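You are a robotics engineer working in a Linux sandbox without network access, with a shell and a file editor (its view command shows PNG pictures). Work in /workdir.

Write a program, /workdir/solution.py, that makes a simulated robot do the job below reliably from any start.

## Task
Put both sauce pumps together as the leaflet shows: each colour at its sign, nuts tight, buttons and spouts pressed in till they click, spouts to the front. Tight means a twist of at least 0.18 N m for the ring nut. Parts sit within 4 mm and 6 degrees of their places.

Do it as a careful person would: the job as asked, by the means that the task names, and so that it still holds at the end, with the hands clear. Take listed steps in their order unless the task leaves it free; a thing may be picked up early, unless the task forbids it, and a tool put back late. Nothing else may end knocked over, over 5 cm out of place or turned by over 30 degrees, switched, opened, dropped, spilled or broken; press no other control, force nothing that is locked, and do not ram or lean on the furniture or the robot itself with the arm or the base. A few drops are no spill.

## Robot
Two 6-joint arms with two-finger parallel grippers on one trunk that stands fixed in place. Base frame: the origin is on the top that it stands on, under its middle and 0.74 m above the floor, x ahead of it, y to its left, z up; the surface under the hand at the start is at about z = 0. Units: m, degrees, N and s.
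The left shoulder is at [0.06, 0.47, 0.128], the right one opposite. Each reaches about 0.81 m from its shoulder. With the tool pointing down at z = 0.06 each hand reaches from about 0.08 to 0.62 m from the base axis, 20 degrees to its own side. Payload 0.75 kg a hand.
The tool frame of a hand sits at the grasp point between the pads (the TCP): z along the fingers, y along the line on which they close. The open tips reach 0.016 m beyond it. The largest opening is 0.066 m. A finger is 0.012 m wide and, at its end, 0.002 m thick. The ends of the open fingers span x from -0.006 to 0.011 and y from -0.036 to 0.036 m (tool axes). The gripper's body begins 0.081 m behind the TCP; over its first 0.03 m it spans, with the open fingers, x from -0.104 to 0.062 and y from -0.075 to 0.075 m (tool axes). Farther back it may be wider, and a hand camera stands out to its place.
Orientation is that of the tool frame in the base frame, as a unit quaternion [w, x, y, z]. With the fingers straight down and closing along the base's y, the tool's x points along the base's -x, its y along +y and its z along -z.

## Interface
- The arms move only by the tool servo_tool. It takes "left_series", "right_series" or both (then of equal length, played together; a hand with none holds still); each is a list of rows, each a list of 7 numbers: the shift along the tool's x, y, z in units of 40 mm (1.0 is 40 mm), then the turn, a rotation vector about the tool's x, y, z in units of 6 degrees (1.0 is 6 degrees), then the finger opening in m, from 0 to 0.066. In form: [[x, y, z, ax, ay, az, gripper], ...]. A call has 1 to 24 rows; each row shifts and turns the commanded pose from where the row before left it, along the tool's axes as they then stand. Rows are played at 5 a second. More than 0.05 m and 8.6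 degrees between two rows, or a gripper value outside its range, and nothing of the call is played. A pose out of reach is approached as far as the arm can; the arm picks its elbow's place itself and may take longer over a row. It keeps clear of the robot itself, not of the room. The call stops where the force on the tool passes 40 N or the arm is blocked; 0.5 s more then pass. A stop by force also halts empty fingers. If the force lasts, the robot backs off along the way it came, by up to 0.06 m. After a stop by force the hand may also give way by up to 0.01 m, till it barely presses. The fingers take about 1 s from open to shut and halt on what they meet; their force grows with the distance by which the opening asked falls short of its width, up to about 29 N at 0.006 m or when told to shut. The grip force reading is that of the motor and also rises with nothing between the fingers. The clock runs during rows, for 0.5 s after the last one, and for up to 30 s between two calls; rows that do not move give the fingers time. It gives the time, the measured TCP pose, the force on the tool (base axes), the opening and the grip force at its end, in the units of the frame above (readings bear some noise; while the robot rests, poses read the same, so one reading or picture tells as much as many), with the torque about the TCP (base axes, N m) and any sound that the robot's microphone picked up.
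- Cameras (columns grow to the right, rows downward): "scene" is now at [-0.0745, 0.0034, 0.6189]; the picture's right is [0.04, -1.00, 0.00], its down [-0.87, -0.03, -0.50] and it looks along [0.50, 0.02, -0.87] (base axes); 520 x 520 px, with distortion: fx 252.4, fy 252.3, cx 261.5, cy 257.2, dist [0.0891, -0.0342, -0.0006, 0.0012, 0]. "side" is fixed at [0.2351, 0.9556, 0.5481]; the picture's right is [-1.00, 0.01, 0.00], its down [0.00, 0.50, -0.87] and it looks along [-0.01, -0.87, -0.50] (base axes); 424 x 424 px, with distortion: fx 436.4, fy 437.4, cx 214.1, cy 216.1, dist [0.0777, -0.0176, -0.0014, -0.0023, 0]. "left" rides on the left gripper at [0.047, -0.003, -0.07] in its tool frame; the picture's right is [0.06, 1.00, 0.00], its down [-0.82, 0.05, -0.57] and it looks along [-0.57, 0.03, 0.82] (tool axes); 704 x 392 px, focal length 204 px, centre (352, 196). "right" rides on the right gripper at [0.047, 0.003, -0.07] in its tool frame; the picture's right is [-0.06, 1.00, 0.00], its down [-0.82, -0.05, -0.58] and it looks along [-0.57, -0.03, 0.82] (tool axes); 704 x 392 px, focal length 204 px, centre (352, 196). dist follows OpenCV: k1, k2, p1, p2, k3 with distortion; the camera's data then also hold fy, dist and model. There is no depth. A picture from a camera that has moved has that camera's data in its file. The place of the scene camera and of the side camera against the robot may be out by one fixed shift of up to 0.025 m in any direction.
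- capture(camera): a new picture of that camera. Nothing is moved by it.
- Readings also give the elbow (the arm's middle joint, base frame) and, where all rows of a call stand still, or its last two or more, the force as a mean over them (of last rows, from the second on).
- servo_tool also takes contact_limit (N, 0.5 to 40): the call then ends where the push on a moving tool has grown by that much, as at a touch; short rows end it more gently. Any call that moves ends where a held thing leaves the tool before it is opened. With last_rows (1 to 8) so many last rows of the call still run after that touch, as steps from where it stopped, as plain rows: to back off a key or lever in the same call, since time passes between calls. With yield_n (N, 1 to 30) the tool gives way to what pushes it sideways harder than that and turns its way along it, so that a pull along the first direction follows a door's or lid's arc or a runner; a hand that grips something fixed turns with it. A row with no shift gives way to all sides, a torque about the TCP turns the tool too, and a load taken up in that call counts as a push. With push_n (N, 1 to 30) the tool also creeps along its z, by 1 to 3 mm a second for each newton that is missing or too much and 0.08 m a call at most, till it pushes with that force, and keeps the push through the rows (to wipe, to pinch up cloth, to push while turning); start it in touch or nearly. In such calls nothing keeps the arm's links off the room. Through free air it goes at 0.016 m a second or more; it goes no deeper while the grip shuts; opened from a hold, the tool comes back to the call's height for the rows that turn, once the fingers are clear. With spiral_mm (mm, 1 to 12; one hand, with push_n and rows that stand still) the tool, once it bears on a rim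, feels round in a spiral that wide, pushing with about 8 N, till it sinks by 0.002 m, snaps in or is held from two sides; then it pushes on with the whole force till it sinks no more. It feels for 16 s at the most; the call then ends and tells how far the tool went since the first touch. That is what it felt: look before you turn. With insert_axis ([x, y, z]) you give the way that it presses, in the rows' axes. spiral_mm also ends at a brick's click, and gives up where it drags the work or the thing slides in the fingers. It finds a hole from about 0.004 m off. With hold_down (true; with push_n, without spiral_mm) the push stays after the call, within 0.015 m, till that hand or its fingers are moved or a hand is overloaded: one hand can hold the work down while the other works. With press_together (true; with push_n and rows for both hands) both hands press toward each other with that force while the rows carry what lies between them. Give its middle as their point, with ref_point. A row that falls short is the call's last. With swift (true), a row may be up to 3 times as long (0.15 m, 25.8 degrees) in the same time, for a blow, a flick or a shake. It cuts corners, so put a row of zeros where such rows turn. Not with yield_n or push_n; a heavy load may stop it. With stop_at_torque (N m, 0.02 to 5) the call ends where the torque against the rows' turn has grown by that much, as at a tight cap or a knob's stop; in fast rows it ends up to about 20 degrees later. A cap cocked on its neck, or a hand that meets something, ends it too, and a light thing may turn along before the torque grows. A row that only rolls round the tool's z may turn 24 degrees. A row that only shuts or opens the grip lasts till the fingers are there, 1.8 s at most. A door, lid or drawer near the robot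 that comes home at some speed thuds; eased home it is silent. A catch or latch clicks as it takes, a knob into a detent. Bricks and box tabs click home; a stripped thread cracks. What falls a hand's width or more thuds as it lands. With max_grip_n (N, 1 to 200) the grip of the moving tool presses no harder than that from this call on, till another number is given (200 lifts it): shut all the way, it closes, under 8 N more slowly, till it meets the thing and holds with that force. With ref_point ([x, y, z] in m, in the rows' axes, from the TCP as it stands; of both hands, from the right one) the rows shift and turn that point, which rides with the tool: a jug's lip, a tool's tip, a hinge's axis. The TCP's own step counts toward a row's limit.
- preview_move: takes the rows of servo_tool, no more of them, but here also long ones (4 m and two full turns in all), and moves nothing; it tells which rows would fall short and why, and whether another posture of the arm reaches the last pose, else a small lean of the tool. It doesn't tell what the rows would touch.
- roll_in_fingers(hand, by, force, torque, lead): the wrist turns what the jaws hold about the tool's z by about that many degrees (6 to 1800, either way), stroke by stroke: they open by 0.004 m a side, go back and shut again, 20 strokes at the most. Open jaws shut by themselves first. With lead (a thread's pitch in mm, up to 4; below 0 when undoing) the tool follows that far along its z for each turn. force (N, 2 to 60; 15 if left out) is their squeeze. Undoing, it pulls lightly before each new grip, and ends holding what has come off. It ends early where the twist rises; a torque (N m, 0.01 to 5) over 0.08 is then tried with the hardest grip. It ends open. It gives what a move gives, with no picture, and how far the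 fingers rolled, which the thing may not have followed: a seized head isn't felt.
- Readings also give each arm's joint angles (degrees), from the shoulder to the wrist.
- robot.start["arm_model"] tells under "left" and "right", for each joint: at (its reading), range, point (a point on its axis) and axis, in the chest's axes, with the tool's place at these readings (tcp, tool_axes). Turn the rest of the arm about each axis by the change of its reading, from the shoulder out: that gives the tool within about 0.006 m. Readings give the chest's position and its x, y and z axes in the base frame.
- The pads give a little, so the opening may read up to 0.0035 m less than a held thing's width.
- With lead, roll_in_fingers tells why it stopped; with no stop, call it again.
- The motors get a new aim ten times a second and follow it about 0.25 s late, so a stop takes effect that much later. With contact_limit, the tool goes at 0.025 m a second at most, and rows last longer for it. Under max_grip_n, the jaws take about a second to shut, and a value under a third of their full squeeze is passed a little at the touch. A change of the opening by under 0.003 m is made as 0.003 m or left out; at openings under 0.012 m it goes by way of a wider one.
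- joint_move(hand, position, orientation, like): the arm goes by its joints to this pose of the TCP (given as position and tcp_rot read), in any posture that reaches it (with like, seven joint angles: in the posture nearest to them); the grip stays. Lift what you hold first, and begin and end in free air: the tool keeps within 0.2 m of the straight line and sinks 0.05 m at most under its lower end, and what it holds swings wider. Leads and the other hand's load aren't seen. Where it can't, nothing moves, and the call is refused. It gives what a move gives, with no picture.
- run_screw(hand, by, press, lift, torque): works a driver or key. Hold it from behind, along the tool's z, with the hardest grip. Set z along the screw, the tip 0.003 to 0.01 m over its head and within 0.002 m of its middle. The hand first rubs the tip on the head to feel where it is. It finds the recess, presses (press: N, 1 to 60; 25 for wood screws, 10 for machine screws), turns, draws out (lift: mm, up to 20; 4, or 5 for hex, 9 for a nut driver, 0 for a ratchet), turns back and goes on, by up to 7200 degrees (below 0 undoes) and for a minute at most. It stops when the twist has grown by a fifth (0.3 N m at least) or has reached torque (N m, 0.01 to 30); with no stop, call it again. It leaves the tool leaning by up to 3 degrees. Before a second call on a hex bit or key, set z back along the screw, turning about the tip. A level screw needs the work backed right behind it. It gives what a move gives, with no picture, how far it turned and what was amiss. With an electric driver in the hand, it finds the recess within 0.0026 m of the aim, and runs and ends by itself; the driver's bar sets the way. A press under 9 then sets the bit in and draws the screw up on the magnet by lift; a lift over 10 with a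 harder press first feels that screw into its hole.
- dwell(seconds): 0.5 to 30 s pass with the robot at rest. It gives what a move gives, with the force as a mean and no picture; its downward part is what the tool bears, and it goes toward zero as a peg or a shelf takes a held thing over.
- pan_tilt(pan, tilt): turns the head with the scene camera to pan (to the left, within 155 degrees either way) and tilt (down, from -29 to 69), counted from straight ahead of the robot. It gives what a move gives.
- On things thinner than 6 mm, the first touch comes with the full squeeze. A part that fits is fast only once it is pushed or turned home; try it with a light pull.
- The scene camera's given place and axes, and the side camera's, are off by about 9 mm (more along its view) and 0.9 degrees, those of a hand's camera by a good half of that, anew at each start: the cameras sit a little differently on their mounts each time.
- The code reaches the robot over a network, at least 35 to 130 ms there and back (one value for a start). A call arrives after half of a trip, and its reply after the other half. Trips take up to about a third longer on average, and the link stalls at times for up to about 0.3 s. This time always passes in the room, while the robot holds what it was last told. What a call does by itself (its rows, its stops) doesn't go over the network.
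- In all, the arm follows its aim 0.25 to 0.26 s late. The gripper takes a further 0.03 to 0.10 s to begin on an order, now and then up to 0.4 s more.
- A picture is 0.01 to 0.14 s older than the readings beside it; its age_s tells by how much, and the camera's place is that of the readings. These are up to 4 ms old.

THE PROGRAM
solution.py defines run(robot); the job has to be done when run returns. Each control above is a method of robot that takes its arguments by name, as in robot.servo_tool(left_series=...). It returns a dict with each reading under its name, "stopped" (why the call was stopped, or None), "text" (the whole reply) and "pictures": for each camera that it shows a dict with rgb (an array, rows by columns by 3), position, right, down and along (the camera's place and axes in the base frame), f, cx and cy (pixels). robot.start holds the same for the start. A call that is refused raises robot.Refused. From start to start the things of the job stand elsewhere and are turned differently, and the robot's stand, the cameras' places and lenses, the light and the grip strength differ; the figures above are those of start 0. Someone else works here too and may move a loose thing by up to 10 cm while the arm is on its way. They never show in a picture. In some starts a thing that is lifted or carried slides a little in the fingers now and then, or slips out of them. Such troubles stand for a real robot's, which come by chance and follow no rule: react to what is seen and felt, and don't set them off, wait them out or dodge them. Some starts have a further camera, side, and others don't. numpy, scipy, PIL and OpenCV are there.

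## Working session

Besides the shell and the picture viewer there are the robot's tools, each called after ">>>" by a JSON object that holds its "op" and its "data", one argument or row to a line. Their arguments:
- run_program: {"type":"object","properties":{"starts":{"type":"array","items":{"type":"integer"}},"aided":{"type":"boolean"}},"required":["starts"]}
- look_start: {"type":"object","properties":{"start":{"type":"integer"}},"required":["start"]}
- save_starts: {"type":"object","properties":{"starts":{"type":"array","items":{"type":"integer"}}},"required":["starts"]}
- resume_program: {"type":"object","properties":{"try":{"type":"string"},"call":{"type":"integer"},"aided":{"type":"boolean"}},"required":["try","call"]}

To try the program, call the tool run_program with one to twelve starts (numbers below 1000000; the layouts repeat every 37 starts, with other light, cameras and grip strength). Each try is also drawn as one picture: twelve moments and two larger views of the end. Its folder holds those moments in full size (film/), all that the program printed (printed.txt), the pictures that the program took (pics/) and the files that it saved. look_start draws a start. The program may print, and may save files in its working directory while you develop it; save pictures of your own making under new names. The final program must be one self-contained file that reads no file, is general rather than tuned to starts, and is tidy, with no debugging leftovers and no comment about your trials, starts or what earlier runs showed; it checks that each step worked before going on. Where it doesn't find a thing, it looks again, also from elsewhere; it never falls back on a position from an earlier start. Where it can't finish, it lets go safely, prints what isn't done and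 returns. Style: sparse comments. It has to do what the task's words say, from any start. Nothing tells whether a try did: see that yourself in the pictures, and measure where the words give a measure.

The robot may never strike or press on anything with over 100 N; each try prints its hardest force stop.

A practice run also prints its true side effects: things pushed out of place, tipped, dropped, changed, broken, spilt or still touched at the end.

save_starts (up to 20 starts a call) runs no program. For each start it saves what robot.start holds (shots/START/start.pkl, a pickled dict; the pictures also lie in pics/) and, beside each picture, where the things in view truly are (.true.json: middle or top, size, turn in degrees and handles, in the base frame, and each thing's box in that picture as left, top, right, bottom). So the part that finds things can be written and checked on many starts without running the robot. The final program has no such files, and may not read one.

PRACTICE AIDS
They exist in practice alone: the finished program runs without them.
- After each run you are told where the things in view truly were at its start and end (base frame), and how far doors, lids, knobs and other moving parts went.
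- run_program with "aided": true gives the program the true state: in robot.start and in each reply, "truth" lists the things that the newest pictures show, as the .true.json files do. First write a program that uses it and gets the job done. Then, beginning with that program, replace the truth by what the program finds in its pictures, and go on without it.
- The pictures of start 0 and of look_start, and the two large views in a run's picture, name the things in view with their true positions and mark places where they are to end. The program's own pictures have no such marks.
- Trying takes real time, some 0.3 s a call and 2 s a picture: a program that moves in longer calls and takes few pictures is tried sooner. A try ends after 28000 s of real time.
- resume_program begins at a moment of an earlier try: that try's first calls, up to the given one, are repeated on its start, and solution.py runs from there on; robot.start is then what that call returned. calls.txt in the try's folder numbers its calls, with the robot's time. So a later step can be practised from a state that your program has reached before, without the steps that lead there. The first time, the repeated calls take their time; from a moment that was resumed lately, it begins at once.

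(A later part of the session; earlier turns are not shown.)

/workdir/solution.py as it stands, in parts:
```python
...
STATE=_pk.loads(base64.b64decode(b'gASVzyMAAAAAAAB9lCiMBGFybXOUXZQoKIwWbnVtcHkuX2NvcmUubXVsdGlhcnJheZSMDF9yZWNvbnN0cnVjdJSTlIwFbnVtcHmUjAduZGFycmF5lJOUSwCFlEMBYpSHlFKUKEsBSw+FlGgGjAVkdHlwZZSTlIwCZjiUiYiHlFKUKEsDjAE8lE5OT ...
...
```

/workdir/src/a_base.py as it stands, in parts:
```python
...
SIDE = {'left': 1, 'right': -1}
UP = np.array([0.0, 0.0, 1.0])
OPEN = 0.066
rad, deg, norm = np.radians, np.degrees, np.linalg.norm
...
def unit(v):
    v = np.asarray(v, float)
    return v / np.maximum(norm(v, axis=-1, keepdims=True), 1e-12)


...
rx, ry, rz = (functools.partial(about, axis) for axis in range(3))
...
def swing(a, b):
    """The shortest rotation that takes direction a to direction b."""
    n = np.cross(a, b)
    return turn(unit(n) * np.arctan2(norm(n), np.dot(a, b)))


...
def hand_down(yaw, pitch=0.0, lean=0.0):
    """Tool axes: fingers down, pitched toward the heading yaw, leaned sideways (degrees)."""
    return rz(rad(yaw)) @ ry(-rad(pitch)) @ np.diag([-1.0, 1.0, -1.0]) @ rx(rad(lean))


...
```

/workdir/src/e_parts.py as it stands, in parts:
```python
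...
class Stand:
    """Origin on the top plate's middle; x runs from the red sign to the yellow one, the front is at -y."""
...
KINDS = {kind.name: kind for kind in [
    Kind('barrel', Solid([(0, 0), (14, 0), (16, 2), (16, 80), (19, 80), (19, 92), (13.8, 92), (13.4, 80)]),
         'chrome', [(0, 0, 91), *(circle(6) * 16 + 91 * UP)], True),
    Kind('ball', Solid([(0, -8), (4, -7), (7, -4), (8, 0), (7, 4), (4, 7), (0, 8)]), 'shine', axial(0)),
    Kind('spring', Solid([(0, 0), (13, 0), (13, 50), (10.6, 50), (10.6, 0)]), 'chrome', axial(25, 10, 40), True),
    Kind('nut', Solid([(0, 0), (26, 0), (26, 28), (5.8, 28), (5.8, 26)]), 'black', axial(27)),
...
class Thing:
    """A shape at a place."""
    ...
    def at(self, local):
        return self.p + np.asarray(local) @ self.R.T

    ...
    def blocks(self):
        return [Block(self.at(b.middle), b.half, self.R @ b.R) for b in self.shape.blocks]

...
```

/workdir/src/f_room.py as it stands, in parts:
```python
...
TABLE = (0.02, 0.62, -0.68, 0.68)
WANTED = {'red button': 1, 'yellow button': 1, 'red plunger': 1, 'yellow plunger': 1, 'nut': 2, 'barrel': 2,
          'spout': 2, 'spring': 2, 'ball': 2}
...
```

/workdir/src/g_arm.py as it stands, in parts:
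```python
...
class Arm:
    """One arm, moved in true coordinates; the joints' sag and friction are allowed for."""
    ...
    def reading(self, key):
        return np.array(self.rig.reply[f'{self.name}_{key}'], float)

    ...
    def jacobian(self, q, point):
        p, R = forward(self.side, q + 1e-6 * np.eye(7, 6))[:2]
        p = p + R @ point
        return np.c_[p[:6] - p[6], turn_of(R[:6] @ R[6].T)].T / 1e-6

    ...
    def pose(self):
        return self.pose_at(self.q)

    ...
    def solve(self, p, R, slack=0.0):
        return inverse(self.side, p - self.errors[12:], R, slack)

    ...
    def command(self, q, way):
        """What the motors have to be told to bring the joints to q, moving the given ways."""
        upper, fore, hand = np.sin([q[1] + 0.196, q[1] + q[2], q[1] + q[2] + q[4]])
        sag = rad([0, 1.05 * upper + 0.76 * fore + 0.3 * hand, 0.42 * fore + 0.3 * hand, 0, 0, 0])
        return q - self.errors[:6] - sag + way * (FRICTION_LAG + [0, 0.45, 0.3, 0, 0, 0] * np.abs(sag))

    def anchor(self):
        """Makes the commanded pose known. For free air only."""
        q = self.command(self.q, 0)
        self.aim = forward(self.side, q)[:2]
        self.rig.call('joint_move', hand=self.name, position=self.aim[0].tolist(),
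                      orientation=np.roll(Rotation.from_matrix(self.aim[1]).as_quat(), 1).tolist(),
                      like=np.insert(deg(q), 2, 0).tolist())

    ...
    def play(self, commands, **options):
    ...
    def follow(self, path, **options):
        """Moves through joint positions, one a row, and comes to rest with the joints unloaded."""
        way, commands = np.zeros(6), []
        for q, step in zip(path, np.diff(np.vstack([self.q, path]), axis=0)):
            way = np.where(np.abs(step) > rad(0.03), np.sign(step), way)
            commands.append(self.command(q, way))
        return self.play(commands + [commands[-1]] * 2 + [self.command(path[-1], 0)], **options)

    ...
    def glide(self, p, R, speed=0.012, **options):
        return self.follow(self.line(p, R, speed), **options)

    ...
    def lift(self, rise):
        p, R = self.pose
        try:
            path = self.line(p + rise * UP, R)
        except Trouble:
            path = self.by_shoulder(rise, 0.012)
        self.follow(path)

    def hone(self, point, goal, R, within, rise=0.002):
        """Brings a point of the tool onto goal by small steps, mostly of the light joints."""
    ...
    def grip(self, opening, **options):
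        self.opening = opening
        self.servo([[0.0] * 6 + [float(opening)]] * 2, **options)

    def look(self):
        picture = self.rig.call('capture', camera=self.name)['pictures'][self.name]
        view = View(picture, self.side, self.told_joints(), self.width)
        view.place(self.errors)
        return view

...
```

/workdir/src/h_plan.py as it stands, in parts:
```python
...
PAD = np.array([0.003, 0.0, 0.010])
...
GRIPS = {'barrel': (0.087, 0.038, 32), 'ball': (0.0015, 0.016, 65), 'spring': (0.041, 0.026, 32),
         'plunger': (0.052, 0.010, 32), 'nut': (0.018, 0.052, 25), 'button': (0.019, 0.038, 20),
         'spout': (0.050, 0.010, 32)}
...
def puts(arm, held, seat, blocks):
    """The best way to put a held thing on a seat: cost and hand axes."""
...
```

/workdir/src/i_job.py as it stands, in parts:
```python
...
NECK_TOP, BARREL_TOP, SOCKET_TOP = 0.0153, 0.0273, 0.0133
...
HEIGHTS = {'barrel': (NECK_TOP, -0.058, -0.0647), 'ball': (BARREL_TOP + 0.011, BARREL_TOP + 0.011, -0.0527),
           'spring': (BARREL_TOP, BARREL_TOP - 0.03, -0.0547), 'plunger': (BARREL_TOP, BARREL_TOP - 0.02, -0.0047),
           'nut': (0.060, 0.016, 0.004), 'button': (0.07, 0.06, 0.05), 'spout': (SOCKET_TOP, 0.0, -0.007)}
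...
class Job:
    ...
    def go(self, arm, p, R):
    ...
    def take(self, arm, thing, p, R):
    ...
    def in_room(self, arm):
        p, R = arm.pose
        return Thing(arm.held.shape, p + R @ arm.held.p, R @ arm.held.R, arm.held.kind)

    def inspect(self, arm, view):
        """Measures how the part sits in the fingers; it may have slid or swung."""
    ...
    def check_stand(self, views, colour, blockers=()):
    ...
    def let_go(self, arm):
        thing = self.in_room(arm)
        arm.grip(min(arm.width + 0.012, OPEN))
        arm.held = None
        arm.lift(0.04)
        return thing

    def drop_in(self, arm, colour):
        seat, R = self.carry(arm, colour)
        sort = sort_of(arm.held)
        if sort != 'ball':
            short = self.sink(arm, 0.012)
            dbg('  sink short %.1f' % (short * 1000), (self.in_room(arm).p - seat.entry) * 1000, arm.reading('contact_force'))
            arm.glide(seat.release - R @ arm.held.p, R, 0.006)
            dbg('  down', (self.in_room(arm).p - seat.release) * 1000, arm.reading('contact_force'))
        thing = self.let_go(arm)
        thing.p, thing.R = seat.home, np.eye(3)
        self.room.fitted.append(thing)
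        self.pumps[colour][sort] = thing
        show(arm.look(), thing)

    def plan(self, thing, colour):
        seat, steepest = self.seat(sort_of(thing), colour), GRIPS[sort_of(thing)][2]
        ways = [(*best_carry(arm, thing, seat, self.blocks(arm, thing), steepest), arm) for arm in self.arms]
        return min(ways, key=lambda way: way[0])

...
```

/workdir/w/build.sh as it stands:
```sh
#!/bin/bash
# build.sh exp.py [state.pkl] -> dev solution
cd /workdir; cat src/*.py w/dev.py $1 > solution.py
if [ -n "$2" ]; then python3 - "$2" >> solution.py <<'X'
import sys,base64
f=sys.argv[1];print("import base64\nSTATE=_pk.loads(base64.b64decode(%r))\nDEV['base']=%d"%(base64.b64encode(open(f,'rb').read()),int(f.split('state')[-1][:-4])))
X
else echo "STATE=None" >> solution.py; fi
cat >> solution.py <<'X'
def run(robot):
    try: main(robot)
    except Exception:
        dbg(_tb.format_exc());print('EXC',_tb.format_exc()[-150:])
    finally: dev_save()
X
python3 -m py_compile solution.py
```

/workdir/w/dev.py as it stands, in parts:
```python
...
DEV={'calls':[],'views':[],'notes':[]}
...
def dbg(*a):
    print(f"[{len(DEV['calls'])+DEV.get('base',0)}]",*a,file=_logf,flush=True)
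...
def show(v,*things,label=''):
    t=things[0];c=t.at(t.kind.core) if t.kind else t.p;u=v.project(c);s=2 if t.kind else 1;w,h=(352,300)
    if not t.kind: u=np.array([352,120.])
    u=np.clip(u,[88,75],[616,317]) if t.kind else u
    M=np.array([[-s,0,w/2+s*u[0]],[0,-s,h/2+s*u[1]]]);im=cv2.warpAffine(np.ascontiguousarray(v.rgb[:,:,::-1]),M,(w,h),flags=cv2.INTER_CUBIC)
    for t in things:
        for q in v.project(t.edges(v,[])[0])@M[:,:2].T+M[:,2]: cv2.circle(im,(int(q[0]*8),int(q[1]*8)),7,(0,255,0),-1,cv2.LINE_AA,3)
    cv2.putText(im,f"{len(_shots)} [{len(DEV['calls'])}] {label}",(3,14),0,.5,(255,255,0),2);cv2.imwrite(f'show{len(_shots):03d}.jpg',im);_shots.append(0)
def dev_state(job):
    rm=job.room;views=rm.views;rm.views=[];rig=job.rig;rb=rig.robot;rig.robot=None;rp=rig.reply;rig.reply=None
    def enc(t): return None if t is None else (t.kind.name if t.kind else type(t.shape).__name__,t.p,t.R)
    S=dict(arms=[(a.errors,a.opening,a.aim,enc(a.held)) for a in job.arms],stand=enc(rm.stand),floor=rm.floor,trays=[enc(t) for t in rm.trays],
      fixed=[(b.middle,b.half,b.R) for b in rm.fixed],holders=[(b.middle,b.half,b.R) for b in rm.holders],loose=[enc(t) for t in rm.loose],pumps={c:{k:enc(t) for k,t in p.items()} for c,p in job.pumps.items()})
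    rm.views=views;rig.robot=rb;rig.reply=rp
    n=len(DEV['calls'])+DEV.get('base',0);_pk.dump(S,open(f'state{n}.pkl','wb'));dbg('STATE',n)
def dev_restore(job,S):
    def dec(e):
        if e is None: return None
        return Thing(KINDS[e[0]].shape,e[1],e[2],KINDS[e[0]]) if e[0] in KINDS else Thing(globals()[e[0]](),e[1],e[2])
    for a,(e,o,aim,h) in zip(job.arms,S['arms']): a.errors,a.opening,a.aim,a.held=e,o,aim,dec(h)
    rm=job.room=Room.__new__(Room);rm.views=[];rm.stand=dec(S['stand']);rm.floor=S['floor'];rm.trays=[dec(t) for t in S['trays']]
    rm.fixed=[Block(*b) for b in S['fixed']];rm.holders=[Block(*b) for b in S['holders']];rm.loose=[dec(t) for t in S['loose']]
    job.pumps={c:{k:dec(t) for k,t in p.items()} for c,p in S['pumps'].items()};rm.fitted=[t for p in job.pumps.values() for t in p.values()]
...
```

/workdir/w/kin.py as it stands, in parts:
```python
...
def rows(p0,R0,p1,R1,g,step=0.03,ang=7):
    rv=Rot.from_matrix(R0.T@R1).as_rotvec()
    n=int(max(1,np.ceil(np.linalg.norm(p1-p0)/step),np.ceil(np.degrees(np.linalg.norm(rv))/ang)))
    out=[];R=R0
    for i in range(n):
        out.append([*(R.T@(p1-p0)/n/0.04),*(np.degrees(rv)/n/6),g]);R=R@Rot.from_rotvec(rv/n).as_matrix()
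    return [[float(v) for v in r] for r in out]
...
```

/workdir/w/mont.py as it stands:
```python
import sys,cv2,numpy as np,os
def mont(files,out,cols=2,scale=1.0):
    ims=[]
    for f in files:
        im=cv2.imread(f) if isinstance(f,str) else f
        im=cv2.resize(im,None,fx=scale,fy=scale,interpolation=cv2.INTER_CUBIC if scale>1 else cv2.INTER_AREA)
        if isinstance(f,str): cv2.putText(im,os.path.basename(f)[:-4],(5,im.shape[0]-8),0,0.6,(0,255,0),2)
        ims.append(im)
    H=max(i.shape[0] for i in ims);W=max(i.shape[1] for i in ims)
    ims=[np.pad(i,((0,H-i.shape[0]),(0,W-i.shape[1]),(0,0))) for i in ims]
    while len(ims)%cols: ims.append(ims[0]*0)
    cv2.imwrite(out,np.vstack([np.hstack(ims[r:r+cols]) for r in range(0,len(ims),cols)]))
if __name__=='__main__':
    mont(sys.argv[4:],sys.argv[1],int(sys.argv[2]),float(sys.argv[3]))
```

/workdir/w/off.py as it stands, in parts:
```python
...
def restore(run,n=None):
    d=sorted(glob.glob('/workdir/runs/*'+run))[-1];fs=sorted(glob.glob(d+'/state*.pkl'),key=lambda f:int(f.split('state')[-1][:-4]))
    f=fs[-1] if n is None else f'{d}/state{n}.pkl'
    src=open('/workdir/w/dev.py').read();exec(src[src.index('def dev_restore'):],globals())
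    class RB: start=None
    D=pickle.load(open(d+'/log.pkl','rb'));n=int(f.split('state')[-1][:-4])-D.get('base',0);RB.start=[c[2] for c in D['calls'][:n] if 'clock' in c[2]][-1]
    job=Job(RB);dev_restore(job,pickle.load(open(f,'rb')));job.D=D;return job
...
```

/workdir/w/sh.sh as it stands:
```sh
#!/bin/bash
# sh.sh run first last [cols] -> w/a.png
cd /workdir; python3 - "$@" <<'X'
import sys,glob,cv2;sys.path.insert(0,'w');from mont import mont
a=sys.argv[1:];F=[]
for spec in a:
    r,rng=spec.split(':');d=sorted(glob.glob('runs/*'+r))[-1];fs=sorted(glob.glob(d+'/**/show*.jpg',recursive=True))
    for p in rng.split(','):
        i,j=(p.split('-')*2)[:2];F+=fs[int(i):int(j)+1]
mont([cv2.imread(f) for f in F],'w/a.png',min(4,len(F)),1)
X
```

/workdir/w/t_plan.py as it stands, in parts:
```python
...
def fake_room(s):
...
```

```bash
cd /workdir
cat > w/e_3.py <<'X'
def main(robot):
    job=Job(robot);dev_restore(job,STATE);arm=job.arms[1];colour='yellow';rm=job.room
    def tr(n):
        T=DEV['calls'][-1][2]['truth'];return [(t['name'][-6:],t['centre'],t['yaw'],t['tilt']) for t in T if any(k in t['name'] for k in n) and t['centre'][2]>.06]
    arm.grip(OPEN,max_grip_n=200);arm.lift(0.05)
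    K=KINDS['nut'];nut=Thing(K.shape,rm.stand.at(Stand.NECKS[colour]+UP*.0033),np.eye(3),K);rm.fitted.append(nut);job.pumps[colour]['nut']=nut
    HEIGHTS['button']=(0.0593,0.05,0.04);HEIGHTS['spout']=(SOCKET_TOP,0,-0.0067);GRIPS['spout']=(0.036,0.010,32)
    for sort in ('button','spout'):
        thing=[t for t in rm.loose if sort in t.kind.name and t.p[1]<0][0];cost,p,R,arm=job.plan(thing,colour);dbg('STEP',sort,cost)
        job.take(arm,thing,p,R)
        seat=job.seat(sort,colour);cost,R=puts(arm,arm.held,seat,job.blocks(arm))
        job.go(arm,seat.entry+0.025*UP-R@arm.held.p-(0.03*unit(R[:,0]*[1,1,0]) if sort=='button' else 0),R)
        v=arm.look();job.inspect(arm,v);job.check_stand([v],colour,[job.in_room(arm)])
        seat=job.seat(sort,colour)
        R=swing(R@arm.held.R[:,2],UP)@R
        arm.glide(seat.entry+0.008*UP-R@arm.held.p,R)
        miss=arm.hone(arm.held.p,seat.entry+0.004*UP,R,0.0005);dbg('hone',miss*1000)
        dev_state(job)
        q=arm.q;J=arm.jacobian(q,arm.held.p)[2,1]
        for d in (4,8,12,16,20,24,28,32,36,40,44,48):
            st=arm.play([arm.command(q-np.eye(6)[1]*d/1000/J,np.eye(6)[1])]*4);ex=job.rig.reply['text'];F=arm.reading('contact_force')
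            v=arm.look();dbg(d,(job.in_room(arm).p-seat.entry)*1000,F,tr((sort,'yellow plunger','stand')))
            if d%12==0: show(v,job.in_room(arm))
            if st or F[2]>33: break
        arm.follow([arm.q]);t=job.let_go(arm);arm.lift(0.03);show(arm.look(),t);dbg(tr((sort,'yellow plunger','stand')));rm.fitted.append(t)
X
w/build.sh w/e_3.py runs/019_start5/state296.pkl
```

```text
(no output)
```

>>> {"op": "resume_program", "data": {
  "try": "019_start5",
  "call": 296,
  "aided": true
}}

```text
start 5: the program ran to its end; ended at 721 s after 127 calls; force stops 0; side effects: sp right tipped; picture: runs/020_start5/film.png
truly, at the start (base frame, m): sauce stand middle [0.277, -0.006, 0.071], turned -172.0 degrees; pump barrel middle [0.359, 0.232, 0.054], turned -80.0 degrees; valve ball middle [0.325, 0.096, 0.008], turned -3.0 degrees; pump spring middle [0.438, 0.289, 0.033], turned -75.0 degrees; red plunger middle [0.299, -0.39, 0.04], turned 101.0 degrees; pump barrel middle [0.389, -0.211, 0.054], turned 166.0 degrees; valve ball middle [0.246, -0.286, 0.016], turned 137.0 degrees; pump spring middle [0.206, -0.338, 0.025], turned -30.0 degrees; yellow plunger middle [0.214, 0.147, 0.032], turned -6.0 degrees; ring nut middle [0.27, 0.322, 0.022], turned -78.0 degrees; red pump button middle [0.305, 0.196, 0.022], turned 4.0 degrees; spout middle [0.396, 0.182, 0.044], turned -78.0 degrees; ring nut middle [0.311, -0.229, 0.022], turned 9.0 degrees; yellow pump button middle [0.301, -0.305, 0.022], turned -84.0 degrees; spout middle [0.404, -0.381, 0.044], turned -84.0 degrees; grey parts tray middle [0.34, 0.26, 0.015], turned -78.0 degrees
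truly, at the end (base frame, m): sauce stand middle [0.277, -0.006, 0.071], turned -172.0 degrees; red plunger middle [0.338, -0.012, 0.153], turned 52.0 degrees; pump barrel middle [0.338, -0.012, 0.107], turned -170.0 degrees; yellow plunger middle [0.22, -0.028, 0.153], turned -16.0 degrees; ring nut middle [0.27, 0.322, 0.022], turned -78.0 degrees; red pump button middle [0.305, 0.196, 0.022], turned 4.0 degrees; spout middle [0.396, 0.182, 0.044], turned -78.0 degrees; ring nut middle [0.22, -0.029, 0.143], turned -15.0 degrees; yellow pump button middle [0.22, -0.028, 0.188], turned -40.0 degrees; spout middle [0.224, 0.013, 0.134], turned 79.0 degrees; purple parts tray middle [0.293, -0.111, 0.112], turned 157.0 degrees; grey parts tray middle [0.34, 0.26, 0.015], turned -78.0 degrees; sauce pump leaflet middle [0.596, 0.392, 0.133], turned -90.0 degrees; yellow t-shirt middle [0.567, -0.033, 0.038], its own corners (two of the hem, then the upper outer ends) [[0.653, -0.044, 0.002], [0.563, -0.06, 0.002], [0.55, 0.067, 0.001], [0.625, -0.108, 0.002]], the middle of its top edge [0.479, 0.028, 0.001], 17% lying open
```

```bash
cd /workdir; cat runs/020_start5/dbg.txt | sed "s/(' stand', \[0.277, -0.006, 0.071\], -172.0, 0)//" | cut -c1-230;  w/sh.sh 020_start5:0-15
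```

```text
[298] STEP button 0.1488113974200296
[300] take right yellow button tilt 0 moved [3.31 0.39 0.2 ] score 0.54
[319]   miss [-3.76 -2.68 -3.34] point [ 7.72 -0.29 13.53] width 36.4
[322]   in hand [-1.68  0.44  0.97] [ 0.11 -2.38  0.02] score [0.44 0.44 0.44 0.38 0.44] width 36.4
[322]   neck moved [-0.17  0.31 -0.18] score 0.60
[331] hone [-0.13  0.65 -4.69]
[331] STATE 331
[333] 4 [-0.18 -0.91 10.69] [ -5.8 -20.5 -10.9] [, ('lunger', [0.22, -0.029, 0.153], -21.0, 0), ('button', [0.219, -0.031, 0.21], -45.0, 2)]
[335] 8 [ 0.57  1.19 10.14] [2.8 5.4 6.4] [, ('lunger', [0.22, -0.029, 0.153], -21.0, 0), ('button', [0.22, -0.029, 0.21], -45.0, 2)]
[337] 12 [0.18 0.43 4.61] [ -4.4 -16.1  -7.6] [, ('lunger', [0.22, -0.029, 0.153], -21.0, 0), ('button', [0.22, -0.029, 0.204], -45.0, 3)]
[339] 16 [0.23 0.58 3.38] [-1.  -3.3  2.1] [, ('lunger', [0.22, -0.029, 0.153], -21.0, 0), ('button', [0.22, -0.029, 0.203], -45.0, 3)]
[341] 20 [ 0.57  0.99 -0.72] [-0.2 -2.1  2. ] [, ('lunger', [0.22, -0.029, 0.153], -21.0, 0), ('button', [0.22, -0.028, 0.199], -45.0, 3)]
[343] 24 [ 0.68  1.93 -5.58] [-3.  -9.  -2.6] [, ('lunger', [0.22, -0.028, 0.153], -21.0, 1), ('button', [0.22, -0.027, 0.194], -45.0, 4)]
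[345] 28 [ 0.68  1.83 -9.49] [ -6.7 -21.   -6.8] [, ('lunger', [0.22, -0.028, 0.153], -21.0, 1), ('button', [0.22, -0.027, 0.19], -45.0, 4)]
[346]   EXTRA {'heard': 'snap'}
[347] 32 [  0.43   2.14 -11.04] [ -6.9 -18.5  -3.1] [, ('lunger', [0.22, -0.028, 0.153], -21.0, 2), ('button', [0.22, -0.027, 0.188], -45.0, 4)]
[349] 36 [  0.43   2.22 -11.13] [-0.1 -1.4 13.3] [, ('lunger', [0.22, -0.028, 0.153], -21.0, 2), ('button', [0.22, -0.027, 0.188], -45.0, 4)]
[351] 40 [  0.43   2.22 -11.22] [ 2.1  1.3 18.5] [, ('lunger', [0.22, -0.028, 0.153], -21.0, 2), ('button', [0.22, -0.027, 0.188], -45.0, 4)]
[353] 44 [  0.43   2.23 -11.37] [-1.6 -4.8 17. ] [, ('lunger', [0.22, -0.028, 0.153], -21.0, 2), ('button', [0.22, -0.027, 0.188], -45.0, 4)]
[355] 48 [  0.45   2.27 -11.33] [-2.3 -8.1 16.1] [, ('lunger', [0.22, -0.028, 0.153], -21.0, 2), ('button', [0.22, -0.027, 0.188], -45.0, 4)]
[360] [, ('lunger', [0.22, -0.029, 0.153], -18.0, 0), ('button', [0.22, -0.029, 0.188], -42.0, 0)]
[360] STEP spout 0.8423586088921897
[362] take right spout tilt 8 moved [-0.15 -0.17  0.01] score 0.45
[381]   miss [-5.13 -4.17 -3.53] point [ 8.86 -3.87 12.82] width 8.5
[385]   in hand [-0.06  0.15 -0.14] [-0.01 -0.1   0.07] score [0.08 0.06 0.08 0.11 0.1 ] width 5.8
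[385]   neck moved [-0.16 -0.59  0.  ] score 0.29
[394] hone [ 0.69  3.73 -1.53]
[394] STATE 394
[396] 4 [-1.16 -4.01  3.66] [ 5.2 16.3  7. ] [, ('lunger', [0.22, -0.028, 0.153], -17.0, 0), ('spout', [0.234, 0.015, 0.183], 40.0, 129)]
[398] 8 [-1.37 -4.71  3.59] [ -5.2 -16.7  -8. ] [, ('lunger', [0.22, -0.028, 0.153], -17.0, 0), ('spout', [0.233, 0.015, 0.184], 41.0, 129)]
[400] 12 [-1.51 -4.29  2.03] [ -5.4 -17.1  -5.7] [, ('lunger', [0.22, -0.028, 0.153], -17.0, 0), ('spout', [0.233, 0.015, 0.182], 41.0, 129)]
[402] 16 [-1.3  -3.92 -3.13] [ -6.6 -22.   -8.9] [, ('lunger', [0.22, -0.028, 0.153], -17.0, 0), ('spout', [0.234, 0.016, 0.177], 41.0, 130)]
[404] 20 [-1.69 -4.   -6.31] [ -6.3 -21.   -8.6] [, ('lunger', [0.22, -0.028, 0.153], -17.0, 0), ('spout', [0.234, 0.016, 0.174], 41.0, 130)]
[406] 24 [ -1.65  -3.53 -10.48] [ -7.8 -22.1  -8.9] [, ('lunger', [0.22, -0.028, 0.153], -17.0, 0), ('spout', [0.234, 0.017, 0.169], 41.0, 130)]
[408] 28 [ -1.46  -2.27 -12.66] [ -7.4 -22.1  -6.2] [, ('lunger', [0.22, -0.028, 0.153], -17.0, 0), ('spout', [0.234, 0.018, 0.167], 41.0, 131)]
[410] 32 [ -2.49  -0.54 -13.92] [ -4.7 -14.7  -0.8] [, ('lunger', [0.22, -0.028, 0.153], -17.0, 0), ('spout', [0.233, 0.02, 0.167], 42.0, 133)]
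[412] 36 [ -4.58  -0.7  -15.36] [ -8.1 -20.1  -0.6] [, ('lunger', [0.22, -0.028, 0.153], -17.0, 0), ('spout', [0.233, 0.02, 0.167], 45.0, 135)]
[414] 40 [ -5.48  -0.46 -16.5 ] [ -8.3 -18.7   0.2] [, ('lunger', [0.22, -0.028, 0.153], -17.0, 0), ('spout', [0.233, 0.022, 0.167], 47.0, 137)]
[416] 44 [ -7.36   0.52 -18.71] [-1.1  8.6 15.8] [, ('lunger', [0.22, -0.028, 0.153], -17.0, 0), ('spout', [0.231, 0.023, 0.167], 48.0, 139)]
[418] 48 [ -5.16  -1.49 -26.41] [-4.5 -7.8  5.2] [, ('lunger', [0.22, -0.028, 0.153], -16.0, 0), ('spout', [0.239, 0.029, 0.166], 63.0, 148)]
[423] [, ('lunger', [0.22, -0.028, 0.153], -16.0, 0), ('spout', [0.224, 0.013, 0.134], 79.0, 96)]
```

View /workdir/w/a.png

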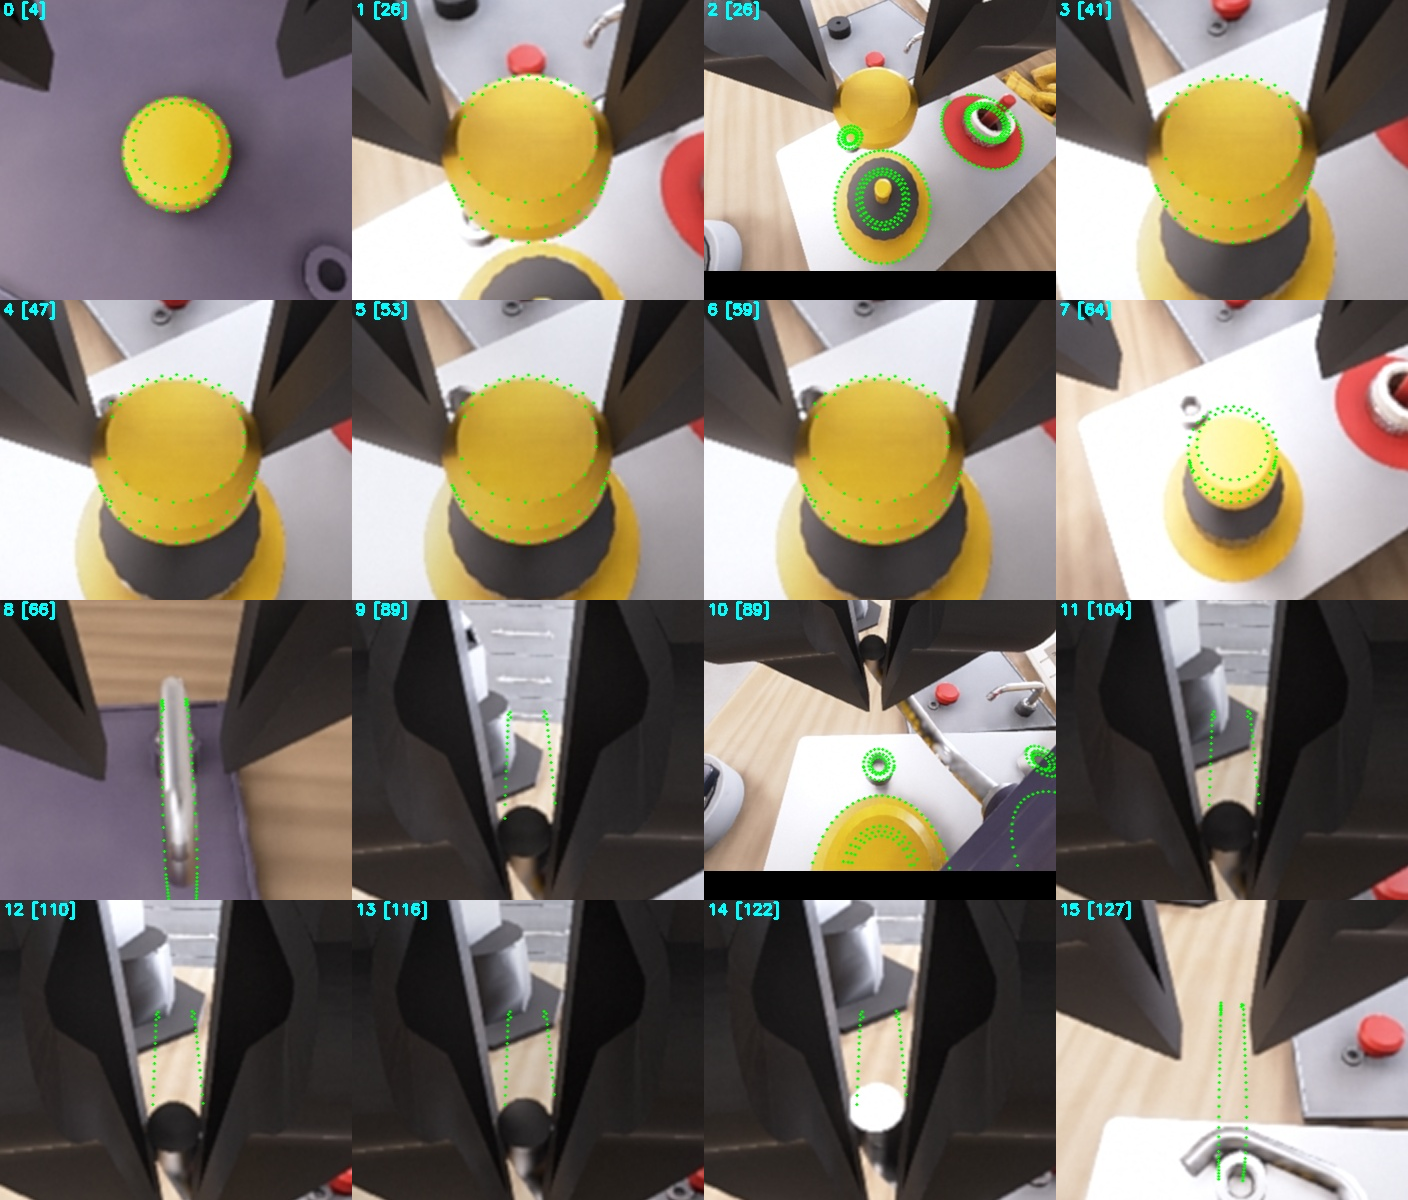

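```bash
cd /workdir
cat > /tmp/t.py <<'X'
exec(open('w/t_plan.py').read().split("if __name__")[0])
arms=[Arm(None,n) for n in SIDE]
for s in range(37):
    rm=fake_room(s);st=rm.stand;o=[]
    for c in Stand.NECKS:
        n=st.at(Stand.NECKS[c]);k=st.at(Stand.NECKS[c]+Stand.TO_SOCKET);face=deg(np.arctan2(-st.R[1,1],-st.R[0,1]))
        for a in arms:
            def minp(p,yaws):
                for pit in range(0,66,3):
                    R=hand_down(np.array(yaws,float),pit+0*np.array(yaws,float))
                    if np.isfinite(a.solve(p-R@PAD,R)).all(1).any(): return pit
                    R=R@rz(np.pi)
                    if np.isfinite(a.solve(p-R@PAD,R)).all(1).any(): return pit
                return 99
            Y=np.arange(0,360,10)
            o.append('%s%s %2d/%2d/%2d/%2d'%(c[0],a.name[0].upper(),minp(n+UP*.09,Y),minp(n+UP*.125,Y),minp(k+UP*.06,[face,face+180]),minp(k+UP*.06,Y)))
    print('%2d'%s,'%5.2f %5.2f %4.0f'%(*st.p[:2],face),' | '.join(o))
X
python3 /tmp/t.py
```

```text
 0  0.20 -0.00 -100 rL  0/ 0/ 0/ 0 | rR  0/ 0/ 0/ 0 | yL  0/ 3/ 6/ 6 | yR  0/ 3/ 0/ 0
 1  0.27  0.03   84 rL  6/12/ 0/ 0 | rR  6/12/18/18 | yL  0/ 0/ 0/ 0 | yR  0/ 3/ 9/ 9
 2  0.23 -0.05   89 rL 18/24/ 0/ 0 | rR  0/ 0/ 0/ 0 | yL  9/15/ 0/ 0 | yR  0/ 0/ 0/ 0
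 3  0.27  0.03   79 rL  3/ 9/ 0/ 0 | rR  6/12/18/18 | yL  0/ 0/ 0/ 0 | yR  0/ 6/12/12
 4  0.29  0.03   -3 rL  6/12/18/ 9 | rR  0/ 0/ 0/ 0 | yL  0/ 0/ 0/ 0 | yR 21/27/57/24
 5  0.28 -0.01   98 rL  9/15/ 0/ 0 | rR  6/ 9/15/12 | yL  0/ 6/ 0/ 0 | yR  0/ 0/ 0/ 0
 6  0.24 -0.06  -68 rL  9/15/21/18 | rR  0/ 0/ 0/ 0 | yL  6/12/18/18 | yR  0/ 0/ 0/ 0
 7  0.25 -0.09   78 rL 30/33/15/12 | rR  0/ 0/ 0/ 0 | yL 15/18/ 0/ 0 | yR  0/ 0/ 0/ 0
 8  0.35 -0.13 -164 rL 24/30/99/18 | rR  0/ 0/ 0/ 0 | yL 57/60/99/48 | yR  0/ 0/ 0/ 0
 9  0.30 -0.07    2 rL 30/36/99/33 | rR  0/ 0/ 0/ 0 | yL  3/ 6/ 6/ 3 | yR  0/ 3/ 3/ 3
10  0.24  0.02  -56 rL  0/ 0/ 3/ 3 | rR  0/ 0/ 0/ 0 | yL  0/ 0/ 0/ 0 | yR 15/21/ 6/ 3
11  0.26  0.03   -9 rL  3/ 9/ 9/ 6 | rR  0/ 0/ 0/ 0 | yL  0/ 0/ 0/ 0 | yR 18/24/99/18
12  0.25 -0.07  -98 rL  3/ 9/15/15 | rR  0/ 0/ 0/ 0 | yL 18/24/30/27 | yR  0/ 0/ 0/ 0
13  0.24  0.01   97 rL  3/ 9/ 0/ 0 | rR  3/ 9/12/12 | yL  0/ 0/ 0/ 0 | yR  0/ 0/ 0/ 0
14  0.30 -0.03  -43 rL 12/18/21/21 | rR  0/ 0/ 0/ 0 | yL  0/ 6/ 9/ 9 | yR 12/18/24/ 6
15  0.27  0.00   88 rL  9/15/ 0/ 0 | rR  3/ 9/15/12 | yL  0/ 3/ 0/ 0 | yR  0/ 0/ 0/ 0
16  0.25 -0.03  -79 rL  0/ 6/12/ 9 | rR  0/ 0/ 0/ 0 | yL  3/ 9/15/15 | yR  0/ 6/ 0/ 0
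17  0.24  0.03 -100 rL  0/ 0/ 0/ 0 | rR  6/ 9/ 0/ 0 | yL  0/ 0/ 3/ 3 | yR  9/15/ 0/ 0
18  0.23  0.04  107 rL  0/ 0/ 0/ 0 | rR 12/18/24/18 | yL  0/ 0/ 0/ 0 | yR  0/ 0/ 3/ 3
19  0.23  0.10  -68 rL  0/ 0/ 0/ 0 | rR 15/21/ 0/ 0 | yL  0/ 0/ 0/ 0 | yR 33/39/27/18
20  0.25  0.03   62 rL  6/12/ 0/ 0 | rR  0/ 3/12/ 9 | yL  0/ 0/ 0/ 0 | yR  3/ 9/12/12
21  0.34 -0.09 -179 rL 15/21/ 9/ 6 | rR  3/ 9/ 0/ 0 | yL 42/48/99/33 | yR  0/ 0/ 0/ 0
22  0.21  0.03  106 rL  0/ 0/ 0/ 0 | rR  6/12/18/15 | yL  0/ 0/ 0/ 0 | yR  0/ 0/ 0/ 0
23  0.22 -0.02   44 rL 15/21/15/ 6 | rR  0/ 0/ 0/ 0 | yL  0/ 0/ 0/ 0 | yR  0/ 0/ 3/ 3
24  0.30 -0.03    2 rL 21/27/54/24 | rR  0/ 0/ 0/ 0 | yL  0/ 0/ 0/ 0 | yR  9/12/21/12
25  0.30 -0.11 -178 rL 15/21/12/ 6 | rR  0/ 0/ 0/ 0 | yL 42/48/99/36 | yR  0/ 0/ 0/ 0
26  0.27 -0.04  -58 rL  6/12/18/18 | rR  0/ 0/ 0/ 0 | yL  0/ 6/15/12 | yR  6/12/ 0/ 0
27  0.23  0.12  -82 rL  0/ 0/ 0/ 0 | rR 24/27/ 3/ 3 | yL  0/ 0/ 0/ 0 | yR 33/39/21/18
28  0.24 -0.01   56 rL 15/21/ 6/ 3 | rR  0/ 0/ 0/ 0 | yL  0/ 0/ 0/ 0 | yR  0/ 0/ 3/ 3
29  0.23  0.04  -82 rL  0/ 0/ 0/ 0 | rR  0/ 6/ 0/ 0 | yL  0/ 0/ 0/ 0 | yR 15/21/ 0/ 0
30  0.22 -0.04  101 rL  9/15/ 0/ 0 | rR  0/ 0/ 0/ 0 | yL  6/12/ 0/ 0 | yR  0/ 0/ 0/ 0
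31  0.23 -0.14  105 rL 33/39/18/15 | rR  0/ 0/ 0/ 0 | yL 33/39/18/15 | yR  0/ 0/ 0/ 0
32  0.31 -0.03  171 rL  0/ 6/ 0/ 0 | rR 15/18/15/ 6 | yL 27/30/27/15 | yR  0/ 0/ 0/ 0
33  0.25 -0.03 -105 rL  0/ 0/ 0/ 0 | rR  0/ 0/ 0/ 0 | yL 12/15/21/18 | yR  0/ 0/ 0/ 0
34  0.30  0.01 -105 rL  0/ 0/ 0/ 0 | rR  6/12/ 0/ 0 | yL  6/12/18/15 | yR 12/18/ 0/ 0
35  0.23  0.00 -117 rL  0/ 0/ 0/ 0 | rR  3/ 9/ 0/ 0 | yL  3/ 9/15/ 9 | yR  0/ 3/ 0/ 0
36  0.21 -0.02  -82 rL  0/ 0/ 6/ 3 | rR  0/ 0/ 0/ 0 | yL  0/ 3/ 9/ 9 | yR  0/ 6/ 0/ 0
```

```bash
cd /workdir; cat w/t_hone.py; python3 - <<'X'
exec(open('w/off.py').read())
job=restore('014_start5');D=job.D;arm=job.arms[0]
for i in range(211-109,224-109):
    tool,k,r=D['calls'][i]
    if 'clock' not in r: continue
    job.rig.reply=r;rows=np.array(k['left_series'])
    print(i+110,deg(arm.q),arm.pose[0]*1000,len(rows),'first',rows[0,:3]*40,rows[0,3:6]*6,'last',rows[-1,:3]*40)
X
```

```text
exec(open('/workdir/w/off.py').read())
def trace(run,a,b):
    job=restore(run);C=job.D['calls'];aim={}
    for i,(tool,k,r) in enumerate(C):
        if tool=='joint_move': aim[k['hand']]=(np.array(k['position']),Rotation.from_quat(np.roll(k['orientation'],-1)).as_matrix())
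        if 'clock' not in r: continue
        for arm in job.arms:
            rows=k.get(arm.name+'_series')
            if not rows: continue
            q0=arm.told_joints();p,R=aim[arm.name];Q=[]
            for w in rows: p=p+R@np.array(w[:3])*.04;R=R@turn(rad(np.array(w[3:6])*6));Q.append(inverse(arm.side,p,R,1))
            aim[arm.name]=p,R;job.rig.reply=r;q1=arm.told_joints()
            if a<=i<b:
                sag=q1-arm.errors[:6]*0-(arm.command(q1+arm.errors[:6],0))
                print(i,len(rows),'q',deg(q1).round(0),'push',deg(Q[-2]+sag-q0),'moved',deg(q1-q0),'lag',deg(Q[-2]+sag-q1))
        job.rig.reply=r
if __name__=='__main__':
    trace(sys.argv[1],int(sys.argv[2]),int(sys.argv[3]))
212 [72.22 31.92 43.47  0.38 96.75 -2.98] [219.42 -32.13 228.73] 15 first [ -9.86   4.69 -23.18] [-0.62 -2.95 -0.4 ] last [ 1.44  2.22 -8.79]
214 [72.31 31.86 44.47  0.47 95.67 -2.9 ] [218.76 -33.85 224.3 ] 4 first [ 1.68 -2.77  0.41] [-0.   -0.24 -0.03] last [-1.38  1.16  8.84]
215 [72.38 31.88 44.79  0.18 95.44 -2.8 ] [219.15 -33.87 222.42] 4 first [ 1.57 -0.45 -8.83] [-0.13 -1.12 -0.08] last [-1.33  0.43  8.84]
216 [72.38 31.75 45.64  0.5  95.04 -3.  ] [217.87 -33.48 219.09] 4 first [ 1.51 -0.48 -8.79] [ 0.24 -0.98  0.2 ] last [-1.34  0.52  8.81]
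217 [72.35 31.76 44.55  0.49 96.14 -3.03] [217.76 -32.12 224.6 ] 4 first [ 0.51  0.72 -1.21] [-0.2   0.39  0.11] last [-0.85 -0.72 -0.  ]
218 [72.34 31.73 45.36  0.28 95.14 -2.81] [218.98 -33.39 220.81] 4 first [ 1.79  0.91 -7.57] [-0.18 -1.06 -0.36] last [-1.29 -0.94  8.81]
219 [72.33 31.71 45.58  0.54 94.93 -2.92] [218.24 -33.82 219.84] 4 first [ 1.57 -0.48 -8.79] [ 0.24 -1.06  0.2 ] last [-1.33  0.52  8.8 ]
220 [72.4  31.67 46.06  0.39 94.57 -2.95] [218.2  -33.9  217.67] 4 first [ 1.49 -0.45 -8.8 ] [-0.14 -0.98 -0.08] last [-1.32  0.43  8.82]
221 [72.4  31.65 45.15  0.29 95.82 -2.92] [217.85 -31.65 222.4 ] 4 first [0.56 0.65 0.26] [-0.25  0.54  0.07] last [-0.85 -0.72 -0.  ]
222 [72.38 33.33 44.97  0.48 95.87 -2.92] [218.24 -34.46 207.86] 8 first [ 0.07 -0.13  8.74] [-0.09  1.48 -0.01] last [  0.75   0.26 -11.89]
223 [72.37 29.96 53.54  0.3  88.52 -2.99] [218.49 -32.86 194.19] 8 first [ 1.53 -0.25 -4.17] [ 0.21 -1.04  0.  ] last [-1.01 -0.92  8.65]
224 [72.4  29.94 53.57  0.29 88.48 -2.97] [218.27 -33.   194.17] 2 first [0. 0. 0.] [0. 0. 0.] last [0. 0. 0.]
```

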